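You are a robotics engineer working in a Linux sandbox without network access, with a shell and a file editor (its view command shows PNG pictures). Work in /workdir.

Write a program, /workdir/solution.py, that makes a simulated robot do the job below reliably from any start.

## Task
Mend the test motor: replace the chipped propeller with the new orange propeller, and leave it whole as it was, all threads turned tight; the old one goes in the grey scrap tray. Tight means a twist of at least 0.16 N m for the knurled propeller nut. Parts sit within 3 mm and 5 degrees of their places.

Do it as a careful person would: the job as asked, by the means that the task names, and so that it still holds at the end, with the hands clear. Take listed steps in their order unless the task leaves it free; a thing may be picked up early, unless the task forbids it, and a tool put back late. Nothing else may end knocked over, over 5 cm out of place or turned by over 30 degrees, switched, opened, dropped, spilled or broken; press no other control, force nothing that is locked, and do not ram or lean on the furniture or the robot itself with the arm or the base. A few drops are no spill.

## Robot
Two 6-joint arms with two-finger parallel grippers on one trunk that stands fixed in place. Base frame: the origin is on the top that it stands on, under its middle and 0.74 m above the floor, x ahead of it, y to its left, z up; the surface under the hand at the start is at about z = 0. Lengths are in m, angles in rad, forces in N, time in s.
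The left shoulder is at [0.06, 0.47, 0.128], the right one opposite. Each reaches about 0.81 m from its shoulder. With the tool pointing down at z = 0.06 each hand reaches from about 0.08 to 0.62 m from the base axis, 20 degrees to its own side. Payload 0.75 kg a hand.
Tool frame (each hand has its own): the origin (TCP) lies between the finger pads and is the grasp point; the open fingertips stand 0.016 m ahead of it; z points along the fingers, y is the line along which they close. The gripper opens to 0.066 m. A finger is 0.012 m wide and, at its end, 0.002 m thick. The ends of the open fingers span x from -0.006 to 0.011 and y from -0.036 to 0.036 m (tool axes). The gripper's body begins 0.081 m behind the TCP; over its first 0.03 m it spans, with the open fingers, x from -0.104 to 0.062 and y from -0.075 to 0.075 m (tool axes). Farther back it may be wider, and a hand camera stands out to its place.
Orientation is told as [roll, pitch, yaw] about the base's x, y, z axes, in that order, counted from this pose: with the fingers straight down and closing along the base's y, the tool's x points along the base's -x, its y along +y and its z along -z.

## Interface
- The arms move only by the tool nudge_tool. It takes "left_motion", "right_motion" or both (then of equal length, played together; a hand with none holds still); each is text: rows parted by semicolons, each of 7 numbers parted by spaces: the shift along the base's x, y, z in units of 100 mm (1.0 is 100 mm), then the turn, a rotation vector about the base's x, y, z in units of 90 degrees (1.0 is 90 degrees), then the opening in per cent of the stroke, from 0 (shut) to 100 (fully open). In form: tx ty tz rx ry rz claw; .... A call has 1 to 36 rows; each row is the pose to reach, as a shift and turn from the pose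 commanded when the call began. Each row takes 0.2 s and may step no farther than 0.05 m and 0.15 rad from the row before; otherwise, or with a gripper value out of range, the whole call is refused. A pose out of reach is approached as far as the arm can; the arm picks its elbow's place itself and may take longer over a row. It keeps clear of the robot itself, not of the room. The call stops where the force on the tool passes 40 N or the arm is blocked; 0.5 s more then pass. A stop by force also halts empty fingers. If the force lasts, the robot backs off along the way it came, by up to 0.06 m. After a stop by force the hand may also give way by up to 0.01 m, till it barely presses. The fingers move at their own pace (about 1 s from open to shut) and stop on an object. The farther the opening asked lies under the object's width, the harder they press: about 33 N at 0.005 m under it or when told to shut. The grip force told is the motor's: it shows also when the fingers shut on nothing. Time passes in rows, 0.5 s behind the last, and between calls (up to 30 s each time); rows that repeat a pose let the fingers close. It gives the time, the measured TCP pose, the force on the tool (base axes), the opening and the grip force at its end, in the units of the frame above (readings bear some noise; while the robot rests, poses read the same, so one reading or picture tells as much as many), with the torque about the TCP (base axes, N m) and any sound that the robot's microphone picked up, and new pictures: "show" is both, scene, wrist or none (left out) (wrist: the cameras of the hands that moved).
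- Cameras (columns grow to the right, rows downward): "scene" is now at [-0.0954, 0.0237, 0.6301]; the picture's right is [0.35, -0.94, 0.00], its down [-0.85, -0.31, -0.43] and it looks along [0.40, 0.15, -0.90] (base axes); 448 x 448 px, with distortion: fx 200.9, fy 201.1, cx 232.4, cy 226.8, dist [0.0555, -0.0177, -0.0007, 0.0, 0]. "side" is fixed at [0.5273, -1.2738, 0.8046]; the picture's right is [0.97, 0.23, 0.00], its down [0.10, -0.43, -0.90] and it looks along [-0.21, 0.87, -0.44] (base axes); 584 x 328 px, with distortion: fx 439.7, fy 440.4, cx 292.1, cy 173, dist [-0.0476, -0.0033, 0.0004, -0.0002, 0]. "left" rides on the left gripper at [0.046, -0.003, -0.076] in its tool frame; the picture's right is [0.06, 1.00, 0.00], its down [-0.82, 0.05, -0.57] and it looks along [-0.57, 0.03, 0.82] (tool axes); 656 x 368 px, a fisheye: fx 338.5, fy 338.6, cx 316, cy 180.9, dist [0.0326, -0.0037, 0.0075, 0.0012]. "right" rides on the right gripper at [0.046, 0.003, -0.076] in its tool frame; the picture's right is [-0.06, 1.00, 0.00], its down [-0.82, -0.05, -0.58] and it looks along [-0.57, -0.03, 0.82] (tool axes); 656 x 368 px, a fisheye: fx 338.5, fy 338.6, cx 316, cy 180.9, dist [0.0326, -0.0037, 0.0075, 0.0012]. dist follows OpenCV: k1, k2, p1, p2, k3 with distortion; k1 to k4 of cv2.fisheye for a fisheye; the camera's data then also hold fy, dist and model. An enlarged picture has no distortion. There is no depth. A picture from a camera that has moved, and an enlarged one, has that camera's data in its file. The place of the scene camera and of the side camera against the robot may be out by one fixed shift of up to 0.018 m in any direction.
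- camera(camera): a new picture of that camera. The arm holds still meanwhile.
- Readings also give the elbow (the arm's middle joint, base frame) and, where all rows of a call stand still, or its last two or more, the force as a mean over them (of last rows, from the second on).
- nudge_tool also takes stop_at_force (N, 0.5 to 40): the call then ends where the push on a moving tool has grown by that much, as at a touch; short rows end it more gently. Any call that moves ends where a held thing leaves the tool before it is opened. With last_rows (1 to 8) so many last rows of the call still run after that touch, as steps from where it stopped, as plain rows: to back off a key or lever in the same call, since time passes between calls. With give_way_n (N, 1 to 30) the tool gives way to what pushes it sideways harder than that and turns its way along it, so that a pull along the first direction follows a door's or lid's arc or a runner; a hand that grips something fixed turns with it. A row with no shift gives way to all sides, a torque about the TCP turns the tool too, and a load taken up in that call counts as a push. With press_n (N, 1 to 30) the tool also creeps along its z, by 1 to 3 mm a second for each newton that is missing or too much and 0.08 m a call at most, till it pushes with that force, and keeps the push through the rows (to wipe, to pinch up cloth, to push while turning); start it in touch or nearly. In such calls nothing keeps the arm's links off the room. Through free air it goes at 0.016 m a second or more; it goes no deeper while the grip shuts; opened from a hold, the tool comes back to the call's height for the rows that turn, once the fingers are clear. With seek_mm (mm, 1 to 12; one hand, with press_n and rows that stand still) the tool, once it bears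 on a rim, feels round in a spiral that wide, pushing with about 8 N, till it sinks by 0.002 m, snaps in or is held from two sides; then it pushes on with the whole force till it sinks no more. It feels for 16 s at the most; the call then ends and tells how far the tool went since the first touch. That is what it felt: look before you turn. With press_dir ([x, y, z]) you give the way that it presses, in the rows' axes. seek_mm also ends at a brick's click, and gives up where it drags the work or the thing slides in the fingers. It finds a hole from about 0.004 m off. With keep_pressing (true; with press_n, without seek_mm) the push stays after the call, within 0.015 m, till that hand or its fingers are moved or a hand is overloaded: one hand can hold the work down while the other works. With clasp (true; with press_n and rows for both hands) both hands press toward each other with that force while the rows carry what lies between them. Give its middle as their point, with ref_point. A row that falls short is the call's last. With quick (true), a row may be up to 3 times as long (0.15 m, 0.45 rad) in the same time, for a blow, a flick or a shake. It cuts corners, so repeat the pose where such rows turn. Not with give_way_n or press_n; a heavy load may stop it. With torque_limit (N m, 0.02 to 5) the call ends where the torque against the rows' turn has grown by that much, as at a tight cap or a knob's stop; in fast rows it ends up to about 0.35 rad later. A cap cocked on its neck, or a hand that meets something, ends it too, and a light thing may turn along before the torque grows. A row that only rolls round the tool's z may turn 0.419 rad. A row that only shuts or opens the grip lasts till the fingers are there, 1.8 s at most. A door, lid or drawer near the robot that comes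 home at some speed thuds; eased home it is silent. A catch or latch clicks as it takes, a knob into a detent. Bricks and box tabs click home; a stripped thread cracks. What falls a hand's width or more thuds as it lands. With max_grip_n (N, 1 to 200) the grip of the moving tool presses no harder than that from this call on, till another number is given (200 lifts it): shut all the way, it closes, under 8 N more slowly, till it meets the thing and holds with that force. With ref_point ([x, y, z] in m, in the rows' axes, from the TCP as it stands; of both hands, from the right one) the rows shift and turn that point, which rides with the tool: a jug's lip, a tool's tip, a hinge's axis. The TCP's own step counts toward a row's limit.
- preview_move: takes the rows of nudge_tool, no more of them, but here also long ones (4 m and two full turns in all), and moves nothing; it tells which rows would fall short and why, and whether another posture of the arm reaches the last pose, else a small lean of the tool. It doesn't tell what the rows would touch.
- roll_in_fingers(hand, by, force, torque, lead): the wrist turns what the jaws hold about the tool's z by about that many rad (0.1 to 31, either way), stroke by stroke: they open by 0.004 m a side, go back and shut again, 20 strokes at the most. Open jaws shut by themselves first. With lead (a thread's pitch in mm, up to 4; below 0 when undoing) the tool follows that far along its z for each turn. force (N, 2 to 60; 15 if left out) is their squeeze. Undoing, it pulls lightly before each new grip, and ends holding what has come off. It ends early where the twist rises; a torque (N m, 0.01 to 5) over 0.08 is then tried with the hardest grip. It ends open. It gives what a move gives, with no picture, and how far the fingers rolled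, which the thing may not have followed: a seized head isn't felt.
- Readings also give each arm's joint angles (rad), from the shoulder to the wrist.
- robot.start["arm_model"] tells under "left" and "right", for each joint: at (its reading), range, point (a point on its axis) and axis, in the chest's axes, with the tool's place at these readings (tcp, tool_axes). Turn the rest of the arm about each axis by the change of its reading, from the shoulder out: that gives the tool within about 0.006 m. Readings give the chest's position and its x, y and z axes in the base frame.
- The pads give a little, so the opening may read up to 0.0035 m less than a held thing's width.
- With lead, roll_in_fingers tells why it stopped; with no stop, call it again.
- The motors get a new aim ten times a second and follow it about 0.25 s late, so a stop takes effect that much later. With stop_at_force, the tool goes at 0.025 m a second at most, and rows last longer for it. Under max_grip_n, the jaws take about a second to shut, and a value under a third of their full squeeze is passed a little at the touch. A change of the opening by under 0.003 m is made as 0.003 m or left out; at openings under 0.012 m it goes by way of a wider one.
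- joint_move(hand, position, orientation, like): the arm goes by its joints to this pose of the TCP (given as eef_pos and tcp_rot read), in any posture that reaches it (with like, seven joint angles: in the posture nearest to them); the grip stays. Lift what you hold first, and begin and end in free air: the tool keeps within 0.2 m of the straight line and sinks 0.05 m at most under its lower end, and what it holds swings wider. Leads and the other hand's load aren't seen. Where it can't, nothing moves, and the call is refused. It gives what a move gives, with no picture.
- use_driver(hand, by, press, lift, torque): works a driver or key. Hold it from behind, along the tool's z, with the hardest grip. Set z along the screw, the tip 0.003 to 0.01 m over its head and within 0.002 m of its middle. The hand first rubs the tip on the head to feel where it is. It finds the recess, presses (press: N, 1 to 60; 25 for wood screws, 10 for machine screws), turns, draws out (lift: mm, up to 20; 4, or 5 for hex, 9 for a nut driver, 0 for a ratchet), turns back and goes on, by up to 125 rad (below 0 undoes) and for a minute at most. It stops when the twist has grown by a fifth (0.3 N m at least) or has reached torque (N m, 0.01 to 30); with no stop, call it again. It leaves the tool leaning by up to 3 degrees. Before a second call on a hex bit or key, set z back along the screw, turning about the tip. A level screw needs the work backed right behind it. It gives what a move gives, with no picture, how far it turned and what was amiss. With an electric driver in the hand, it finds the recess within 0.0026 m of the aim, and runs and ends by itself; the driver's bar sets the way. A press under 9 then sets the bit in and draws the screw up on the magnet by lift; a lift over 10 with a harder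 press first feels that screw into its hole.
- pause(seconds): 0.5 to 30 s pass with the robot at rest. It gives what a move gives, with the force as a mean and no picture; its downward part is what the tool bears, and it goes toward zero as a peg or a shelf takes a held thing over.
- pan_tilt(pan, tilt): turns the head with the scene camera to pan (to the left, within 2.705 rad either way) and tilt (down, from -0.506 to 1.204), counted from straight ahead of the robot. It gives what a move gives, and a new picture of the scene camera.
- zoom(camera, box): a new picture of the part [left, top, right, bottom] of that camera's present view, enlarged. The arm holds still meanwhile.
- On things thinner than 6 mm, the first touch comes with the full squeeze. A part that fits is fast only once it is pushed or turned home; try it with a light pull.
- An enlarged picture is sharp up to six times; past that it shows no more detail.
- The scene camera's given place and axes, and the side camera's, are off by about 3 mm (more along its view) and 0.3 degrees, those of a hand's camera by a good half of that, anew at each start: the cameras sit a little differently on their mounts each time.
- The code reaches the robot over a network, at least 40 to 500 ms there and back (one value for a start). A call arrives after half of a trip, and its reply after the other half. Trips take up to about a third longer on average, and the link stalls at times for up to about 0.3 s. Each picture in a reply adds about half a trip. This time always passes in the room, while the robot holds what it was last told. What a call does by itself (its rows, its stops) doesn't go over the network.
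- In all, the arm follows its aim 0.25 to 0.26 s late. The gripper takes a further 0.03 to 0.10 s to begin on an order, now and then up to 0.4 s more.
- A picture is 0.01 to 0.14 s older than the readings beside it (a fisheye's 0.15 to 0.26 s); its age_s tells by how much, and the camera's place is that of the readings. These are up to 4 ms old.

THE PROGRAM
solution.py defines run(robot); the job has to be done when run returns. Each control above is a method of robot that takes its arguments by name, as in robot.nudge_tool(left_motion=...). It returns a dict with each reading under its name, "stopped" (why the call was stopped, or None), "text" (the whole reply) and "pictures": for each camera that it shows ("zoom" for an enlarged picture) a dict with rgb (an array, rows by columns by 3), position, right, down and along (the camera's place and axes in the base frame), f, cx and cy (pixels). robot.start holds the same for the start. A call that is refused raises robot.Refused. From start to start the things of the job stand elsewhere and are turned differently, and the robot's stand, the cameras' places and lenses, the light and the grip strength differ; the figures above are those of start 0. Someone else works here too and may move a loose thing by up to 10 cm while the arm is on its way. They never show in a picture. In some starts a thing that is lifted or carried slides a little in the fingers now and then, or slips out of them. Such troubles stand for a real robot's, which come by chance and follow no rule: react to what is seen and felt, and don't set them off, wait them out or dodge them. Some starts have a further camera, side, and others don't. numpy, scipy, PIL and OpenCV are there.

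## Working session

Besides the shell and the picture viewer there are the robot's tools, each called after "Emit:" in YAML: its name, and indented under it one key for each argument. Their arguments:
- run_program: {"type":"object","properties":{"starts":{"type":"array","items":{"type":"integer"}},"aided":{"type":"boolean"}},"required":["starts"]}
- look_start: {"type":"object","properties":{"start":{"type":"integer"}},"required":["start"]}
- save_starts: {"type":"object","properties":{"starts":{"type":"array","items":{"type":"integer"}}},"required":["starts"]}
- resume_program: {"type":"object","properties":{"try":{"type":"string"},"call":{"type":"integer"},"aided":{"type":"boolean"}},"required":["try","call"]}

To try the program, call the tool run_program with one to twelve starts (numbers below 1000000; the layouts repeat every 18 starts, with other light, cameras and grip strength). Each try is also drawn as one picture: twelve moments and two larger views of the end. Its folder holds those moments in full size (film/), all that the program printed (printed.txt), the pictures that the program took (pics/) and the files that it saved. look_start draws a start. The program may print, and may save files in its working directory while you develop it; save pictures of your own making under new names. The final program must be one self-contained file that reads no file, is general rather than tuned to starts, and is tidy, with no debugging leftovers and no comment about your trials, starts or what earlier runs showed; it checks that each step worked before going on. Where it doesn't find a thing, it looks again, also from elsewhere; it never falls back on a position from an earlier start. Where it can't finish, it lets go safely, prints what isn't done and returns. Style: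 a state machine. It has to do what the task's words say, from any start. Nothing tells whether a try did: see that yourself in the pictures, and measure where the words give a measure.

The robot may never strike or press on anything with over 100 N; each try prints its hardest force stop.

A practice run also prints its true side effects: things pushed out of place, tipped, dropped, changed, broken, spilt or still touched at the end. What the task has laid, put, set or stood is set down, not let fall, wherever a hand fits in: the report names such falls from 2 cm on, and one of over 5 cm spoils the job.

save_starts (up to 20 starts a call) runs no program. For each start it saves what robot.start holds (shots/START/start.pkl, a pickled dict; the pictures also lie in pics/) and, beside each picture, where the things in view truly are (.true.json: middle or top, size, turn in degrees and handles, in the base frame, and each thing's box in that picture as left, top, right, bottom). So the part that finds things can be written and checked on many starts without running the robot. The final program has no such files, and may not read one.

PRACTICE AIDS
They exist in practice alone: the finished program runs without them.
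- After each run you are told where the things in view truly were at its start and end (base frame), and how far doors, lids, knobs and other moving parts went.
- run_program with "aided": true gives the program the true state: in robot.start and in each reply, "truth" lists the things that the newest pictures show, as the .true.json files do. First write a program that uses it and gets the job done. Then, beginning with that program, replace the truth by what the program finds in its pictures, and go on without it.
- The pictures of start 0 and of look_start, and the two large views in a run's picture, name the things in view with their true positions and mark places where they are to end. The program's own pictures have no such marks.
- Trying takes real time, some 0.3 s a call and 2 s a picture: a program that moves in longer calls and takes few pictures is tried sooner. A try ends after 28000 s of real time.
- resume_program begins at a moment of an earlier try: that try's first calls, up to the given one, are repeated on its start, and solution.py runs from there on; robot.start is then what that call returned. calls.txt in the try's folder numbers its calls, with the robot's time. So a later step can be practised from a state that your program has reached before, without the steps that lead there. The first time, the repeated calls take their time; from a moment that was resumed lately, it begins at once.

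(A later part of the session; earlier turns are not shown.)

```bash
cd /workdir/dev; cat sol/p7_job.py
```

```text
# ---------------------------------------------------------------- the job

REST = np.array([0.26, 0.42, 0.30])
OTHER_REST = np.array([0.28, -0.42, 0.28])
PINCH = np.array([0.003, 0.0, 0.0174])   # the fingertips' middle, in the tool's axes
TRAVEL_HEIGHT, HOVER_HEIGHT = 0.185, 0.15
TIPS_HEIGHT = 0.0027                     # how far over a part's underside the fingertips hold it
STROKE_END = 2.85
NUT_GRIP = 0.004                         # the TCP's height over the nut's top while turning it
NUT_RUN = 0.008                          # how far the nut rises till it is off the thread
THREAD_PITCH = 0.00125
TIGHT, TIGHT_AIM = 0.17, 0.19            # N m
BLADES_TRUE = math.radians(3)
FULL_GRIP = 200
LEANS = (0.0, -0.2, 0.2, -0.4, 0.4, -0.6, 0.6)
PATIENCE = 10                            # how often one step is begun at the most

ORANGE = 0.005, (0, 0), (0.77, 9)        # the radius at which a tint is read, its least and its most
BRASS = 0.007, (0.55, 0), (9, 0.62)
STEEL = 0.007, (0.72, 0.62), (9, 9)
MOTOR_BOXES = ((PLATE_HALF, PLATE_HALF, 0, PLATE_TOP), (0.035, 0.035, 0, 0.08), (0.015, 0.075, 0, 0.065),
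               (0.116, 0.013, 0.076, 0.09), (0.014, 0.014, 0, SHAFT_TIP))


def hand_points(gap):
    """Points on the fingers and on the gripper's body, in the tool's axes."""
    fingers = [PINCH + [i * (0.005 + 0.2 * back), j * (gap / 2 + k * min(0.002 + 0.5 * back, 0.042)), -back]
               for back in np.arange(0, 0.1, 0.01) for i in (-1, 0, 1) for j in (-1, 1) for k in (0, 0.5, 1)]
    body = [[x, y, z] for x in np.linspace(-0.104, 0.07, 9) for y in np.linspace(-0.075, 0.075, 8) for z in (-0.08, -0.11)]
    return np.array(fingers), np.array(body)


@dataclass(eq=False)
class Part:
    name: str
    height: float
    width: float
    seat: float              # height of its underside on the motor
    rings: tuple             # radii of the edges on its top
    tint: tuple
    squeeze: float           # the grip's force while it is carried
    place: np.ndarray = None  # the middle of its underside, while it lies about
    yaw: float = 0.0
    balked: tuple = ()       # yaws at which the fingers met something beside it

    @property
    def has_blades(self):
        return "propeller" in self.name

    @property
    def box(self):
        return 0.116 if self.has_blades else self.width / 2, self.width / 2, 0, self.height

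    def find(self, view, guess, span, slack=0.0, cell=0.00025):
        """The middle of its top near a guess, and how well it fits."""
        if not self.rings:
            return find_spinner(view, guess, span, slack)
        return find_ring(view, self.rings, guess, span, slack, cell)

    def recognise(self, view, guess, span, slack=0.0, cell=0.00025):
        """The same, but a thing of another colour fits less well."""
        top, score = self.find(view, guess, span, slack, cell)
        if self.tint:
            radius, least, most = self.tint
            tint = tint_round(view, top, radius)
            score *= 1 if np.all((least < tint) & (tint < most)) else 0.65
        return top, score


class State(Enum):
    SURVEY = auto()
    UNSCREW = auto()
    TAKE_OFF = auto()
    SET_ASIDE = auto()
    SCRAP = auto()
    PICK_UP = auto()
    PUT_ON = auto()
    SCREW_ON = auto()
    SNAP_ON = auto()
    SEARCH = auto()
    INSPECT = auto()
    DONE = auto()


class Job:
    """The state machine.  Each state's method notes what it achieved; the next state follows from that."""

    def __init__(self, robot):
        self.robot, self.arm = robot, Arm(robot, "left")
        self.eyes = Eyes(robot, self.arm)
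        self.old = Part("chipped propeller", 0.012, 0.025, 0.077, (0.0074, 0.0111), ORANGE, 20)
        self.new = Part("new propeller", 0.012, 0.025, 0.077, (0.0074, 0.0111), ORANGE, 20)
        self.washer = Part("washer", 0.008, 0.023, 0.089, (0.0043, 0.0105), STEEL, 20)
        self.nut = Part("nut", 0.014, 0.026, 0.097, (0.0043, 0.012), BRASS, FULL_GRIP)
        self.spinner = Part("spinner", 0.048, 0.039, 0.091, (), (), 15)
        self.on_motor = [self.old, self.washer, self.nut, self.spinner]
        self.wanted = [self.new, self.washer, self.nut, self.spinner]
        self.nut_state, self.nut_rise, self.turns_undone = "tight", 0.0, 0.0
        self.stand = self.blade_yaw = self.stance = self.plan = self.tray = None
        self.held = self.hold = self.hold_pitch = self.hold_skew = self.lost = None
        self.surveyed = self.awkward = self.scrapped = self.crooked = self.snapped = self.inspected = False
        self.visits = Counter()

    # ---- the machine

    def next_step(self):
        stripping = self.old in self.on_motor or self.crooked
        if not self.surveyed:
            return State.SURVEY, None
        if self.lost:
            return State.SEARCH, self.lost
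        if self.held is self.old:
            return State.SCRAP, self.old
        if self.held:
            return (State.SET_ASIDE if stripping or self.awkward else State.PUT_ON), self.held
        if stripping:
            top = self.on_motor[-1]
            return (State.UNSCREW if top is self.nut and self.nut_state != "free" else State.TAKE_OFF), top
        if not self.scrapped:
            return State.PICK_UP, self.old
        if self.nut in self.on_motor and self.nut_state != "tight":
            return State.SCREW_ON, self.nut
        if self.on_motor != self.wanted:
            return State.PICK_UP, self.wanted[len(self.on_motor)]
        if not self.snapped:
            return State.SNAP_ON, self.spinner
        return (State.DONE if self.inspected else State.INSPECT), None

    def work(self):
        while True:
            state, part = self.next_step()
            if state is State.DONE:
                print("The motor is mended.")
                return
            self.visits[state, part] += 1
            if self.visits[state, part] > PATIENCE:
                return self.give_up()
            try:
                getattr(self, state.name.lower())(part)
            except (Trouble, self.robot.Refused, np.linalg.LinAlgError) as trouble:
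                print(f"{state.name}{f' ({part.name})' if part else ''}: {trouble}")
                self.recover()

    def recover(self):
        """Get clear after a trouble, and note whether what was held is still there."""
        arm = self.arm
        for _ in range(2):
            try:
                arm.come_to_rest()
                if self.held and not self.holds(self.held):
                    self.lost, self.held = self.held, None
                    self.lost.place = at(arm.place + arm.axes @ self.hold, 0)
                if not self.held and arm.opening == 0:
                    arm.grip(max(arm.width + 0.012, 0.04))
                self.rise()
                return
            except Trouble as trouble:
                print(f"While getting clear: {trouble}")

    def give_up(self):
        try:
            if self.held:
                self.set_aside(self.held)
            self.rest()
        except Trouble as trouble:
            print(f"While getting clear: {trouble}")
        undone = [f"the {part.name} is not on the motor" for part in self.wanted if part not in self.on_motor]
        undone += ["the chipped propeller is not in the tray"] * (not self.scrapped)
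        undone += ["the propeller is not straight"] * self.crooked
        undone += ["the nut is not tight"] * (self.nut_state != "tight")
        undone += ["the spinner has not snapped home"] * (not self.snapped)
        print("Not done: " + "; ".join(undone or ["the last check failed"]) + ".")

    # ---- getting about

    def rise(self, height=TRAVEL_HEIGHT):
        arm = self.arm
        if arm.place[2] < height - 0.01:
            place = at(arm.place, height)
            arm.go(place, arm.reaching(place, yaw_of(arm.axes), pitch_of(arm.axes)), pace=0.015)

    def travel(self, place, yaw, pitch=0.0, about=None):
        """Up, across and down to a pose."""
        arm = self.arm
        self.rise()
        over = at(place, max(place[2], TRAVEL_HEIGHT))
        arm.go(over, arm.reaching(over, yaw, pitch, about))
        if place[2] < TRAVEL_HEIGHT:
            arm.go(place, arm.reaching(place, yaw, pitch, about))

    def back_away(self):
        """Draw the hand back along its fingers, and up."""
        arm = self.arm
        place = arm.place - 0.1 * arm.axes[:, 2]
        if abs(pitch_of(arm.axes)) > 0.25 and arm.can_take(place, arm.axes):
            arm.go(place, arm.axes, pace=0.015)
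        self.rise()

    def rest(self):
        self.travel(REST + at(self.arm.place_error, 0), 0.0)

    def mat_in_view(self, place, yaw):
        """The share of free mat in what the hand's camera would show from over a place."""
        ahead, aside = np.meshgrid(np.linspace(-0.02, 0.2, 12), np.linspace(-0.14, 0.14, 15))
        points = at(place, 0) + ahead[..., None] * heading(yaw) + aside[..., None] * heading(yaw + math.pi / 2)
        cells = (points[..., 1::-1] - [self.plan.y[0, 0], self.plan.x[0, 0]]) / self.plan.cell
        return float(np.mean(sample(self.plan.room, cells) > 0))

    def lying_about(self, but):
        return [part for part in (self.old, *self.wanted) if part.place is not None and part is not but]

    def obstacles(self, part):
        """The place, yaw and size of boxes round all that is in the way to a part."""
        middle, along = at(self.tray[0], 0), self.tray[1]
        walls = [(middle + TRAY_HALVES[k % 2] * heading(along + k * math.pi / 2), along + k * math.pi / 2,
                  (0.002, TRAY_HALVES[1 - k % 2], 0, TRAY_RIM)) for k in range(4)]
        motor = [(self.stand, self.blade_yaw, box) for box in MOTOR_BOXES[self.on_plate(part.place):]]
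        return walls + motor + [(other.place, other.yaw, other.box) for other in self.lying_about(part)]

    def clearance(self, part, place, axes):
        """The least gap between the open hand, on its way to a pose at a part, and everything else."""
        fingers, body = (np.vstack([place + (points - back * UP) @ axes.T for back in (0, 0.025, 0.05, 0.08)])
                         for points in hand_points(part.width + 0.022))
        hand = np.vstack([fingers, body])
        leaflet = self.eyes.mat[1, 0] - 0.035 + 0.6 * hand[:, 2] - hand[:, 0]
        return min(body[:, 2].min(), leaflet.min(), *(box_gap(hand, *box) for box in self.obstacles(part)))

    def approach(self, part, skew, pitch, leans=(0.0,)):
        """The yaw and pitch at a part on the table: within reach, the hand clear of everything, the mat in view."""
        ways = []
        for yaw in part.yaw + skew + np.arange(0, 2 * math.pi, math.pi if part.has_blades else 0.2):
            for lean in leans:
                axes = tool_axes(yaw, pitch + lean)
                place = part.place + TIPS_HEIGHT * UP - axes @ PINCH
                gap = self.clearance(part, place, axes)
                merit = self.mat_in_view(part.place, yaw) + 150 * min(gap - 0.006, 0) + 20 * min(gap - 0.02, 0)
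                merit -= 0.5 * (lean != 0) + abs(lean) + sum(2 * math.cos(yaw - balked) ** 2 for balked in part.balked)
                ways.append((merit, gap, yaw, pitch + lean, place, axes))
        for _, gap, yaw, pitch, place, axes in sorted(ways, key=lambda way: -way[0]):
            if gap > -0.005 and self.arm.can_take(place, axes):
                return yaw, pitch
        raise Trouble("the hand cannot get at that place")

    def choose_stance(self):
        """The yaw and pitch at which parts go on and off the motor: across the blades, within reach, the mat in view."""
        arm, high, stances = self.arm, at(self.stand, 0.15), []
        for skew in np.arange(-0.45, 0.46, 0.05):
            for yaw in (self.blade_yaw + skew, self.blade_yaw + skew + math.pi):
                pitches = [p for p in np.arange(0, -0.5, -0.01) if arm.stretch(high, tool_axes(yaw, p)) < STRETCH]
                if pitches and abs(arm.roll_for(high, yaw)) < STROKE_END:
                    stances.append((self.mat_in_view(high, yaw) + 3 * pitches[0] - 0.5 * abs(skew), yaw, pitches[0]))
        if not stances:
            raise Trouble("the motor is out of reach")
        self.stance = max(stances)[1:]

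    def free_spot(self, part):
        """A place on the mat, and a yaw, at which a part can be set down and picked up again."""
        plan, room = self.plan, self.plan.room
        for other in self.lying_about(part):
            for along in np.linspace(-0.11, 0.11, 9) if other.has_blades else [0]:
                room = np.minimum(room, plan.distance(other.place + along * heading(other.yaw)) - 0.02)
        from_stand, from_shoulder = plan.distance(self.stand), plan.distance(self.arm.shoulder + self.arm.place_error)
        shortfalls = (0.055 - room, 0.16 - from_stand, 0.28 - from_shoulder, from_shoulder - 0.5,
                      plan.x - self.eyes.mat[1, 0] + 0.07)
        merit = -sum(np.maximum(each, 0) for each in shortfalls) - 0.03 * from_stand + 0.03 * np.minimum(room, 0.08)
        reach = np.linspace(0, 0.11 * part.has_blades, 12)
        spots = [(*plan.best(merit - mean_over(room < 0.02, plan.cell, blade_points(yaw, reach))), yaw)
                 for yaw in np.arange(0, math.pi, 0.4)]
        return max(spots, key=lambda spot: spot[1])[::2]

    # ---- seeing the work

    def see_shaft(self, span=0.008):
        """Bring the shaft's place up to date, from its tip or from the spinner; gives the picture."""
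        if self.spinner in self.on_motor:
            view = self.eyes.look()
            top, score = self.spinner.find(view, self.top_on_motor(self.spinner), span)
            found = score > 0.55
        else:
            view = self.eyes.close_up(at(self.stand, SHAFT_TIP - 0.004))
            top, score = find_ring(view, [TIP_RADIUS], at(self.stand, SHAFT_TIP), span, cell=0.00015)
            found = score > (0.6 if apart(top, self.stand) < 0.0025 else 0.78)
        if not found:
            self.surveyed = False
            raise Trouble("the motor does not show where it was")
        self.stand = at(top, 0)
        return view

    def see_blades(self, view):
        """Note whether the new propeller lies as the stand has it."""
        place, yaw, share = find_plate(view, self.stand, 0.002, self.blade_yaw)
        if share > 0.3 and apart(place, self.stand) < 0.003:
            self.blade_yaw = yaw
        blades, orange = blade_direction(view, at(self.stand, BLADE_HEIGHT))
        self.crooked = bool(orange > 0.3 and abs(nearest(blades - self.blade_yaw, 0, math.pi)) > BLADES_TRUE)
        if self.crooked:
            raise Trouble("the propeller is not straight")

    def on_plate(self, place):
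        return box_gap(at(place, 0.001)[None], self.stand, self.blade_yaw, MOTOR_BOXES[0]) < 0

    def in_tray(self, place):
        return self.tray is not None and box_gap(at(place, 0)[None], *self.tray, (*TRAY_HALVES, -1, 1)) < 0

    def on_floor(self, place):
        """A place brought down onto the table, the stand's plate or the tray's floor."""
< truncated lines 307-432 >
...eld else 0.2) - 0.03 * heading(self.stance[0]) * (not self.held), *self.stance)
        place, yaw, share = find_plate(eyes.look(), self.stand, 0.08)
        if not eyes.fixed or share < 0.3:
            raise Trouble("the hand's camera does not show the stand on its mat")
        eyes.correct_head(view, at(place - self.stand, 0), np.eye(3))
        self.stand, self.blade_yaw = at(place, 0), nearest(yaw, self.blade_yaw, math.pi / 2)
        self.plan = eyes.find_mat(view, self.stand)
        self.choose_stance()
        if self.tray is None:
            self.see_propeller(self.new, view)
            self.see_tray(view, at([0.28, 0.0], TRAY_RIM), 0.3)
        self.surveyed = True

    def park_other_arm(self):
        other = Arm(self.robot, "right")
        other.come_to_rest()
        if other.place[1] > OTHER_REST[1] + 0.07:
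            shift = OTHER_REST - other.place
            if other.send([(shift * k / 16, np.zeros(3), 100) for k in range(1, 17)]):
                raise Trouble("the right arm could not get out of the way")

    def see_tray(self, view, guess, span):
        place, yaw, share = find_rectangle(view, guess, span, TRAY_HALVES, np.arange(0, math.pi, 0.04), 0.002)
        if share < 0.4:
            raise Trouble("the tray does not show")
        self.tray = place, yaw

    def see_propeller(self, part, view):
        for guess in propeller_candidates(view, at(BENCH, part.height / 2), 0.32):
            top, score = find_ring(view, part.rings, at(guess, part.height), 0.02, cell=0.0007)
            if score > 0.6:
                part.place, part.yaw = at(top, 0), blade_direction(view, at(top, part.height / 2))[0]
                return
        raise Trouble(f"the {part.name} does not show")

    def take_off(self, part):
        arm, axes = self.arm, tool_axes(*self.stance)
        self.open_for(part)
        self.over_motor(0.165 if part is self.spinner else 0.15, *self.stance)
        view = self.eyes.look()
        self.see_shaft()
        top = self.top_on_motor(part)
        self.grasp(part, top, axes, blade_direction(view, at(top, BLADE_HEIGHT))[0])
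        self.on_motor.remove(part)
        self.crooked, self.snapped, arm.heard = self.crooked and not part.has_blades, False, ""
        axes = tool_axes(self.stance[0], self.hold_pitch)
        if not arm.slide(self.tool_for(at(self.stand, SHAFT_TIP + 0.006), axes), axes, step=0.006):
            arm.slide(self.tool_for(top - UP * part.height, axes), axes)
            self.release()
            self.on_motor.append(part)
            if part is self.nut:
                self.nut_state = "loose"
            raise Trouble("it does not come off")

    def set_aside(self, part):
        arm = self.arm
        part.place, part.yaw = self.free_spot(part)
        spot = part.place
        try:
            yaw, pitch = self.approach(part, self.hold_skew * part.has_blades, self.hold_pitch)
            axes = tool_axes(yaw, pitch)
            self.travel(self.tool_for(at(spot, 0.075), axes), yaw, pitch)
            self.eyes.look()
            arm.go(self.tool_for(at(spot, 0.025), axes), axes, pace=0.015)
            self.check_hold()
            arm.slide(self.tool_for(at(spot, 0.006), axes), axes, step=0.008)
            arm.slide(self.tool_for(at(spot, 0.0005), axes), axes)
            if arm.place[2] > self.tool_for(at(spot, 0.0065), axes)[2]:
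                raise Trouble("something is in the way")
        except Trouble:
            self.plan.room = np.minimum(self.plan.room, self.plan.distance(spot) + 0.015)
            raise
        part.place = at(arm.place + arm.axes @ self.hold, 0)
        self.release()
        self.rise()

    def pick_up(self, part):
        arm, way = self.arm, self.sight(part)
        if way:
            axes, top = tool_axes(*way), part.place + part.height * UP
            arm.go(top + UP * 0.014 - axes @ PINCH, axes, pace=0.015)
            view = self.eyes.look()
            close = self.eyes.close_up(top) if part.rings else view
            top, score = part.find(close, top, 0.008, 0.0 if self.eyes.fixed else 0.004)
            if score > 0.65:
                self.grasp(part, top, axes, part.yaw)
                return self.back_away()
            self.back_away()
        self.lost = part
        raise Trouble("it is not where it was")

    def put_on(self, part):
        arm, (yaw, pitch) = self.arm, self.stance
        aside = heading(nearest(yaw + math.pi / 2, bearing(arm.shoulder - self.stand), math.pi))
        self.over_motor(TRAVEL_HEIGHT, yaw, self.hold_pitch, 0.015 * heading(yaw) + 0.045 * aside)
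        self.check_hold()
        self.see_shaft()
        if not any(self.thread(part, attempt) for attempt in range(3)):
            self.awkward = True
            raise Trouble("it does not go onto the shaft")
        self.release()
        part.place, self.lost = self.stand, part
        if not self.mount(part):
            raise Trouble("it does not show on the shaft")

    def thread(self, part, attempt):
        """Lower the held part over the shaft to its seat; gives whether it got there, else draws it off again."""
        arm, yaw = self.arm, self.stance[0]
        seat = part.seat + (NUT_RUN if part is self.nut else 0.001 if part is self.spinner else 0)
        self.over_motor(self.tool_for(UP * (SHAFT_TIP + 0.01), arm.axes)[2], yaw, self.hold_pitch)
        if not self.check_hold():
            return False
        if part.has_blades:
            yaw = nearest(self.blade_yaw + self.hold_skew, yaw, math.pi)
        axes = tool_axes(yaw, self.hold_pitch)
        aim = self.stand + 0.0006 * math.sqrt(attempt) * heading(2.4 * attempt + self.visits[State.PUT_ON, part])
        arm.settle(self.tool_for(at(aim, SHAFT_TIP + 0.004), axes), axes, within=0.0004, height=0.002)
        if arm.slide(self.tool_for(at(aim, SHAFT_TIP - 0.005), axes), axes, step=0.0025):
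            arm.slide(self.tool_for(at(aim, seat), axes), axes, step=0.004)
        if arm.place[2] < self.tool_for(at(aim, seat + 0.004), axes)[2]:
            return True
        arm.slide(self.tool_for(at(aim, SHAFT_TIP + 0.008), axes), axes, step=0.006)
        return False

    def snap_on(self, spinner):
        """Press the spinner home with the fingertips on its dome."""
        arm, axes = self.arm, tool_axes(*self.stance)
        if "snap" not in arm.heard:
            self.over_motor(0.165, *self.stance)
            self.see_shaft()
            arm.grip(0.016, FULL_GRIP)
            place = self.top_on_motor(spinner) - 0.002 * UP - axes @ PINCH
            arm.settle(at(place, arm.place[2]), axes, within=0.0008, height=0.004)
            arm.slide(place - 0.003 * UP, axes)
            arm.press(34, until="snap")
            self.open_for(spinner)
            self.rise()
        self.snapped = "snap" in arm.heard
        if not self.snapped:
            raise Trouble("it does not snap home")

    def straddle_nut(self, roll):
        """Set the open fingers round the nut, their turning axis on its middle, and note how high it stands."""
        arm, nut = self.arm, self.nut
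        yaw = roll + bearing(self.stand - arm.place_error - arm.shoulder)
        if arm.place[2] > 0.135 or abs(arm.joints[ROLL] - roll) > 0.3:
            self.open_for(nut)
            self.over_motor(0.15, yaw, 0.0)
            self.eyes.look()
            self.see_shaft()
            place = self.top_on_motor(nut) + (NUT_GRIP + 0.002) * UP
            if not arm.slide(place, arm.reaching(place, yaw, limit=0.594), step=0.008):
                raise Trouble("the fingers met something")
        self.eyes.look()
        heights = nut.seat + nut.height + np.arange(-0.001, NUT_RUN + 0.002, 0.0005)
        height, score = ring_on_shaft(self.see_shaft(0.003), nut.rings, self.stand, heights)
        if score > 0.5:
            self.nut_rise = float(np.clip(height - nut.seat - nut.height, 0, NUT_RUN))
        place = self.top_on_motor(nut) + NUT_GRIP * UP
        arm.settle(place, arm.reaching(place, yaw, limit=0.594), within=0.0008, height=0.0015)

    def grip_nut(self, force):
        self.arm.grip(0, force)
        if not self.holds(self.nut):
            raise Trouble("the fingers missed the nut")
        self.nut_state = "loose"

    def stroke(self, start, force, **options):
        """Turn the nut through the wrist's range and swing the open fingers back; gives whether it was stopped."""
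        arm = self.arm
        self.grip_nut(force)
        stopped = arm.roll(-start, **options)
        rise = (arm.joints[ROLL] - start) / (2 * math.pi) * THREAD_PITCH
        self.nut_rise = float(np.clip(self.nut_rise + rise, 0, NUT_RUN))
        arm.grip(self.nut.width + 0.01)
        arm.roll(start)
        return stopped

    def unscrew(self, nut):
        for _ in range(14):
            self.straddle_nut(-STROKE_END)
            risen = self.nut_rise > NUT_RUN - 0.0015
            if self.stroke(-STROKE_END, FULL_GRIP if self.nut_rise < 0.0015 else 15):
                raise Trouble("the turn was stopped")
            self.turns_undone += STROKE_END / math.pi
            if risen and self.turns_undone > NUT_RUN / THREAD_PITCH + 0.5:
                self.nut_state = "free"
                return
        raise Trouble("the nut does not rise")

    def screw_on(self, nut):
        self.turns_undone = 0.0
        for _ in range(14):
            self.straddle_nut(STROKE_END)
            stopped = self.stroke(STROKE_END, 15, pace=0.2 if self.nut_rise < 0.0025 else 0.41, torque_limit=0.09)
            if stopped and self.nut_rise < 0.002 and self.tighten():
                self.nut_state = "tight"
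                self.over_motor(0.165, *self.stance)
                return self.see_blades(self.eyes.look())
        raise Trouble("the nut does not come tight")

    def tighten(self):
        """Turn the seated nut in small steps till it takes the twist; gives whether it did."""
        arm, idle, twists = self.arm, [], []
        self.straddle_nut(STROKE_END)
        for _ in range(4):
            arm.roll(arm.aim[ROLL] - 0.05)
            idle.append(arm.twist)
        self.grip_nut(FULL_GRIP)
        for _ in range(24):
            arm.roll(arm.aim[ROLL] - 0.05)
            twists.append(arm.twist - np.mean(idle[1:]))
            if len(twists) > 1 and min(twists[-2:]) > TIGHT_AIM:
                break
        arm.grip(self.nut.width + 0.01)
        return np.mean(sorted(twists)[-2:]) > TIGHT

    def scrap(self, part):
        arm, eyes = self.arm, self.eyes
        self.rise()
        before = eyes.overview(self.tray[0], 0.26)
        self.see_tray(before, self.tray[0], 0.12)
        middle, along = self.tray
        yaw = nearest(along, 0, math.pi) + self.hold_skew
        spot = middle + 0.004 * heading(nearest(along + math.pi / 2, bearing(middle - arm.shoulder), math.pi))
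        self.travel(at(spot, 0.1), yaw, self.hold_pitch, along)
        self.check_hold()
        yaw = nearest(along, 0, math.pi) + self.hold_skew
        axes = arm.reaching(at(spot, 0.065), yaw, self.hold_pitch, along)
        arm.settle(self.tool_for(at(spot, 0.04), axes), axes, within=0.003, height=0.005)
        eyes.look()
        near_end = middle + 0.11 * heading(nearest(along, bearing(before.place - middle), math.pi))
        if likeness(before, eyes.overview(middle, 0.26), near_end, 0.045) < 0.5:
            raise Trouble("the tray has moved")
        lean = np.linalg.norm(turn_of(axes @ tool_axes(yaw, self.hold_pitch).T))
        arm.slide(self.tool_for(at(spot, TRAY_FLOOR + 0.001 + 0.012 * lean), axes), axes, step=0.006)
        self.release(0.008)
        part.place, part.yaw, self.lost = self.on_floor(spot), along, part
        arm.go(arm.place - 0.04 * axes[:, 2], axes, pace=0.01)
        top, score = part.find(eyes.look(), part.place + part.height * UP, 0.022, cell=0.0004)
        self.rise()
        if score < 0.6 or not self.in_tray(top):
            raise Trouble("it does not show in the tray")
        part.place, self.lost, self.scrapped = self.on_floor(top), None, True

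    def lookouts(self, near, start):
        """Pictures of a place and its surroundings, then of what the motor hides; each with its middle."""
        for middle in [near] + [near + 0.22 * heading(turn) for turn in start + np.arange(6) * math.pi / 3]:
            self.rest()
            yield self.eyes.overview(middle, 0.15), middle
        for middle in (near, self.stand)[:1 + (apart(near, self.stand) > 0.08)]:
            for yaw in start + np.arange(3) * 2 * math.pi / 3:
                place = at([min(middle[0], self.eyes.mat[1, 0] - 0.05), middle[1]], 0.22) - 0.04 * heading(yaw)
                if abs(self.arm.roll_for(place, yaw)) < STROKE_END:
                    self.travel(place, yaw)
                    yield self.eyes.look(), middle

    def likely_places(self, part, view, middle):
        """Where a picture seems to show a part, the likeliest first."""
        found = []
        for step in np.mgrid[-3:4, -3:4].reshape(2, -1).T:
            guess = self.on_floor(middle + at(0.04 * step, 0)) + part.height * UP
            if view.shows(view.project(guess)):
                top, score = part.recognise(view, guess, 0.03, cell=0.0006)
                if score > 0.55 and all(apart(top, other.place) > 0.02 for other in self.lying_about(part)):
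                    found.append((score, *self.on_floor(top)))
        return [np.array(entry[1:]) for entry in sorted(found, reverse=True)]

    def search(self, part):
        near, tried, visit = part.place, [], self.visits[State.SEARCH, part]
        if (apart(near, self.stand) < 0.06 or visit > 1) and self.mount(part):
            return
        for view, middle in self.lookouts(near, 0.7 * visit):
            for place in self.likely_places(part, view, middle)[:4]:
                if all(apart(place, other) > 0.015 for other in tried) and apart(place, self.stand) > 0.03:
                    tried.append(place)
                    if self.confirm(part, place):
                        self.lost, self.scrapped = None, self.in_tray(part.place) if part is self.old else self.scrapped
                        return
        part.place = near
        raise Trouble("it cannot be found")

    def confirm(self, part, place):
        part.place = place
        try:
            return self.sight(part) is not None
        except Trouble as trouble:
            print(f"While looking for the {part.name}: {trouble}")
            return False

    def inspect(self, _):
        self.over_motor(0.17, *self.stance)
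        self.see_blades(self.see_shaft())
        self.rest()
        old = self.old
        top, score = old.find(self.eyes.overview(old.place, 0.14), old.place + old.height * UP, 0.03, cell=0.0006)
        if (score < 0.55 or not self.in_tray(top)) and self.visits[State.INSPECT, None] == 1:
            self.lost = old
            raise Trouble("the chipped propeller does not show in the tray")
        self.inspected = True


def run(robot):
    Job(robot).work()
```

```bash
cd /workdir/dev; sed -n 300,440p sol/p7_job.py
```

```text
        return box_gap(at(place, 0.001)[None], self.stand, self.blade_yaw, MOTOR_BOXES[0]) < 0

    def in_tray(self, place):
        return self.tray is not None and box_gap(at(place, 0)[None], *self.tray, (*TRAY_HALVES, -1, 1)) < 0

    def on_floor(self, place):
        """A place brought down onto the table, the stand's plate or the tray's floor."""
        return at(place, PLATE_TOP if self.on_plate(place) else TRAY_FLOOR * self.in_tray(place))

    def sight(self, part):
        """Hover over a part that lies about and note how it lies; gives the way to it, if it shows."""
        skew = nearest(self.stance[0] - self.blade_yaw, 0, math.pi) * part.has_blades
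        self.open_for(part)
        yaw, pitch = self.approach(part, skew, self.stance[1], LEANS)
        along = tool_axes(yaw, pitch)[:, 2]
        self.travel(part.place + along * (HOVER_HEIGHT - part.place[2]) / along[2] - 0.015 * heading(yaw), yaw, pitch)
        view = self.eyes.look()
        top, score = part.find(view, part.place + part.height * UP, 0.025, cell=0.0004)
        if score < 0.72:
            return None
        top = view.along_ray(top, self.on_floor(top)[2] + part.height)
        part.place = top - part.height * UP
        if part.has_blades:
            part.yaw = blade_direction(view, top - part.height / 2 * UP)[0]
        way = self.approach(part, skew, self.stance[1], LEANS)
        if abs(nearest(way[0] - yaw)) > 0.25 or way[1] != pitch:
            along = tool_axes(*way)[:, 2]
            self.travel(part.place + along * (HOVER_HEIGHT - part.place[2]) / along[2], *way)
        return way

    def mount(self, part):
        """Look whether a part lies on the shaft, on top of the others; if so, note it."""
        if part is self.nut:
            self.nut_state, self.nut_rise = "free", NUT_RUN
        self.open_for(part)
        self.over_motor(0.165, *self.stance)
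        view = self.eyes.look()
        close = self.eyes.close_up(self.top_on_motor(part))
        fit, *fit_without = (each.recognise(close if each.rings else view, self.top_on_motor(each), 0.006, 0.002)[1]
                             for each in [part] + self.on_motor[-1:])
        if fit < max(fit_without, default=0.6):
            return False
        self.on_motor.append(part)
        part.place = self.lost = None
        if self.new in self.on_motor:
            self.see_blades(view)
        return True

    def holds(self, part):
        return -0.004 < self.arm.width - part.width < 0.002

    def check_hold(self):
        """Note how the held part sits in the fingers; gives whether it sits well."""
        arm, part, view = self.arm, self.held, self.eyes.look()
        if not self.holds(part):
            raise Trouble("it is no longer in the fingers")
        guess = arm.place + arm.axes @ self.hold
        close = self.eyes.close_up(guess) if part.rings else view
        top, score = part.find(close, guess, 0.008, 0.004)
        if score < 0.45:
            return False
        if part.has_blades:
            self.hold_skew = nearest(yaw_of(arm.axes) - blade_direction(view, top - 0.006 * UP)[0], 0, math.pi)
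        self.hold = arm.axes.T @ (top - arm.place)
        return not part.rings or abs(ring_tilt(close, part.rings, top, -arm.axes[:, 1])[1]) < 0.075

    def tool_for(self, underside, axes):
        """Where the tool is when the middle of the held part's underside is at a place."""
        return underside + UP * self.held.height - axes @ self.hold

    def top_on_motor(self, part):
        return at(self.stand, part.seat + part.height + self.nut_rise * (part is self.nut))

    # ---- handling

    def open_for(self, part):
        if self.arm.width < part.width + 0.018:
            self.arm.grip(part.width + 0.022)

    def grasp(self, part, top, axes, yaw):
        """Come down round a part from just over it and close the fingers."""
        arm = self.arm
        place = top + UP * (TIPS_HEIGHT - part.height) - axes @ PINCH
        arm.settle(at(place, arm.place[2]), axes, within=0.0012, height=0.004)
        if not arm.slide(place + 0.002 * UP, axes, step=0.008):
            part.balked += (yaw_of(axes),)
            raise Trouble("the fingers met something")
        arm.settle(place, axes, within=0.0008)
        arm.grip(0, part.squeeze)
        if not self.holds(part):
            raise Trouble(f"the fingers closed to {arm.width * 1000:.0f} mm")
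        self.held, self.hold, self.hold_pitch = part, arm.axes.T @ (top - arm.place) * [1, 0, 1], pitch_of(arm.axes)
        self.hold_skew, part.place, part.balked = nearest(yaw_of(arm.axes) - yaw, 0, math.pi), None, ()
        self.awkward, arm.least_width = abs(self.hold_pitch - self.stance[1]) > 0.1, part.width - 0.004

    def release(self, spread=0.016):
        if not self.holds(self.held):
            raise Trouble("it is no longer in the fingers")
        part, self.held = self.held, None
        self.arm.grip(part.width + spread)

    def over_motor(self, height, yaw, pitch, aside=np.zeros(3)):
        """Hover with the fingertips, or what they hold, over the shaft."""
        arm = self.arm
        place = at(self.stand, height) + aside - tool_axes(yaw, pitch) @ (self.hold if self.held else PINCH) * [1, 1, 0]
        if apart(arm.place, place) > 0.02 or abs(arm.joints[ROLL] - arm.roll_for(place, yaw)) > 0.5:
            self.travel(at(place, max(height, TRAVEL_HEIGHT)), yaw, pitch)
        arm.settle(place, arm.reaching(place, yaw, pitch, limit=STRETCH + 0.008), within=0.003, height=0.005)

    # ---- the states

    def survey(self, _):
        """Clear the view, then find the stand and the mat."""
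        arm, eyes = self.arm, self.eyes
        self.park_other_arm()
        if not self.held:
            arm.grip(FULL_GAP)
        self.rest()
        tries = (self.visits[State.SURVEY, None] - 1) % 4
        eyes.turn_head(0.33 + 0.15 * math.sin(2 * tries), 1.0 - 0.05 * tries)
        view = eyes.overview()
        stand, yaw, _ = find_plate(view, BENCH, 0.26)
        eyes.find_mat(view, stand)
        eyes.register_head(view)
        stand, yaw, share = find_plate(view, stand, 0.04)
        blades, orange = blade_direction(view, at(stand, BLADE_HEIGHT)) if self.stance is None else (self.blade_yaw, 1)
        if share < 0.35 or orange < 0.4:
            raise Trouble("the motor does not show")
        self.stand, self.blade_yaw = at(stand, 0), nearest(yaw, blades, math.pi / 2)
        self.plan = eyes.find_mat(view, self.stand)
        arm.place_error = at(eyes.head_shift, 0)
        self.choose_stance()
        self.travel(at(self.stand, 0.23 if self.held else 0.2) - 0.03 * heading(self.stance[0]) * (not self.held), *self.stance)
        place, yaw, share = find_plate(eyes.look(), self.stand, 0.08)
        if not eyes.fixed or share < 0.3:
            raise Trouble("the hand's camera does not show the stand on its mat")
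        eyes.correct_head(view, at(place - self.stand, 0), np.eye(3))
        self.stand, self.blade_yaw = at(place, 0), nearest(yaw, self.blade_yaw, math.pi / 2)
        self.plan = eyes.find_mat(view, self.stand)
        self.choose_stance()
        if self.tray is None:
```

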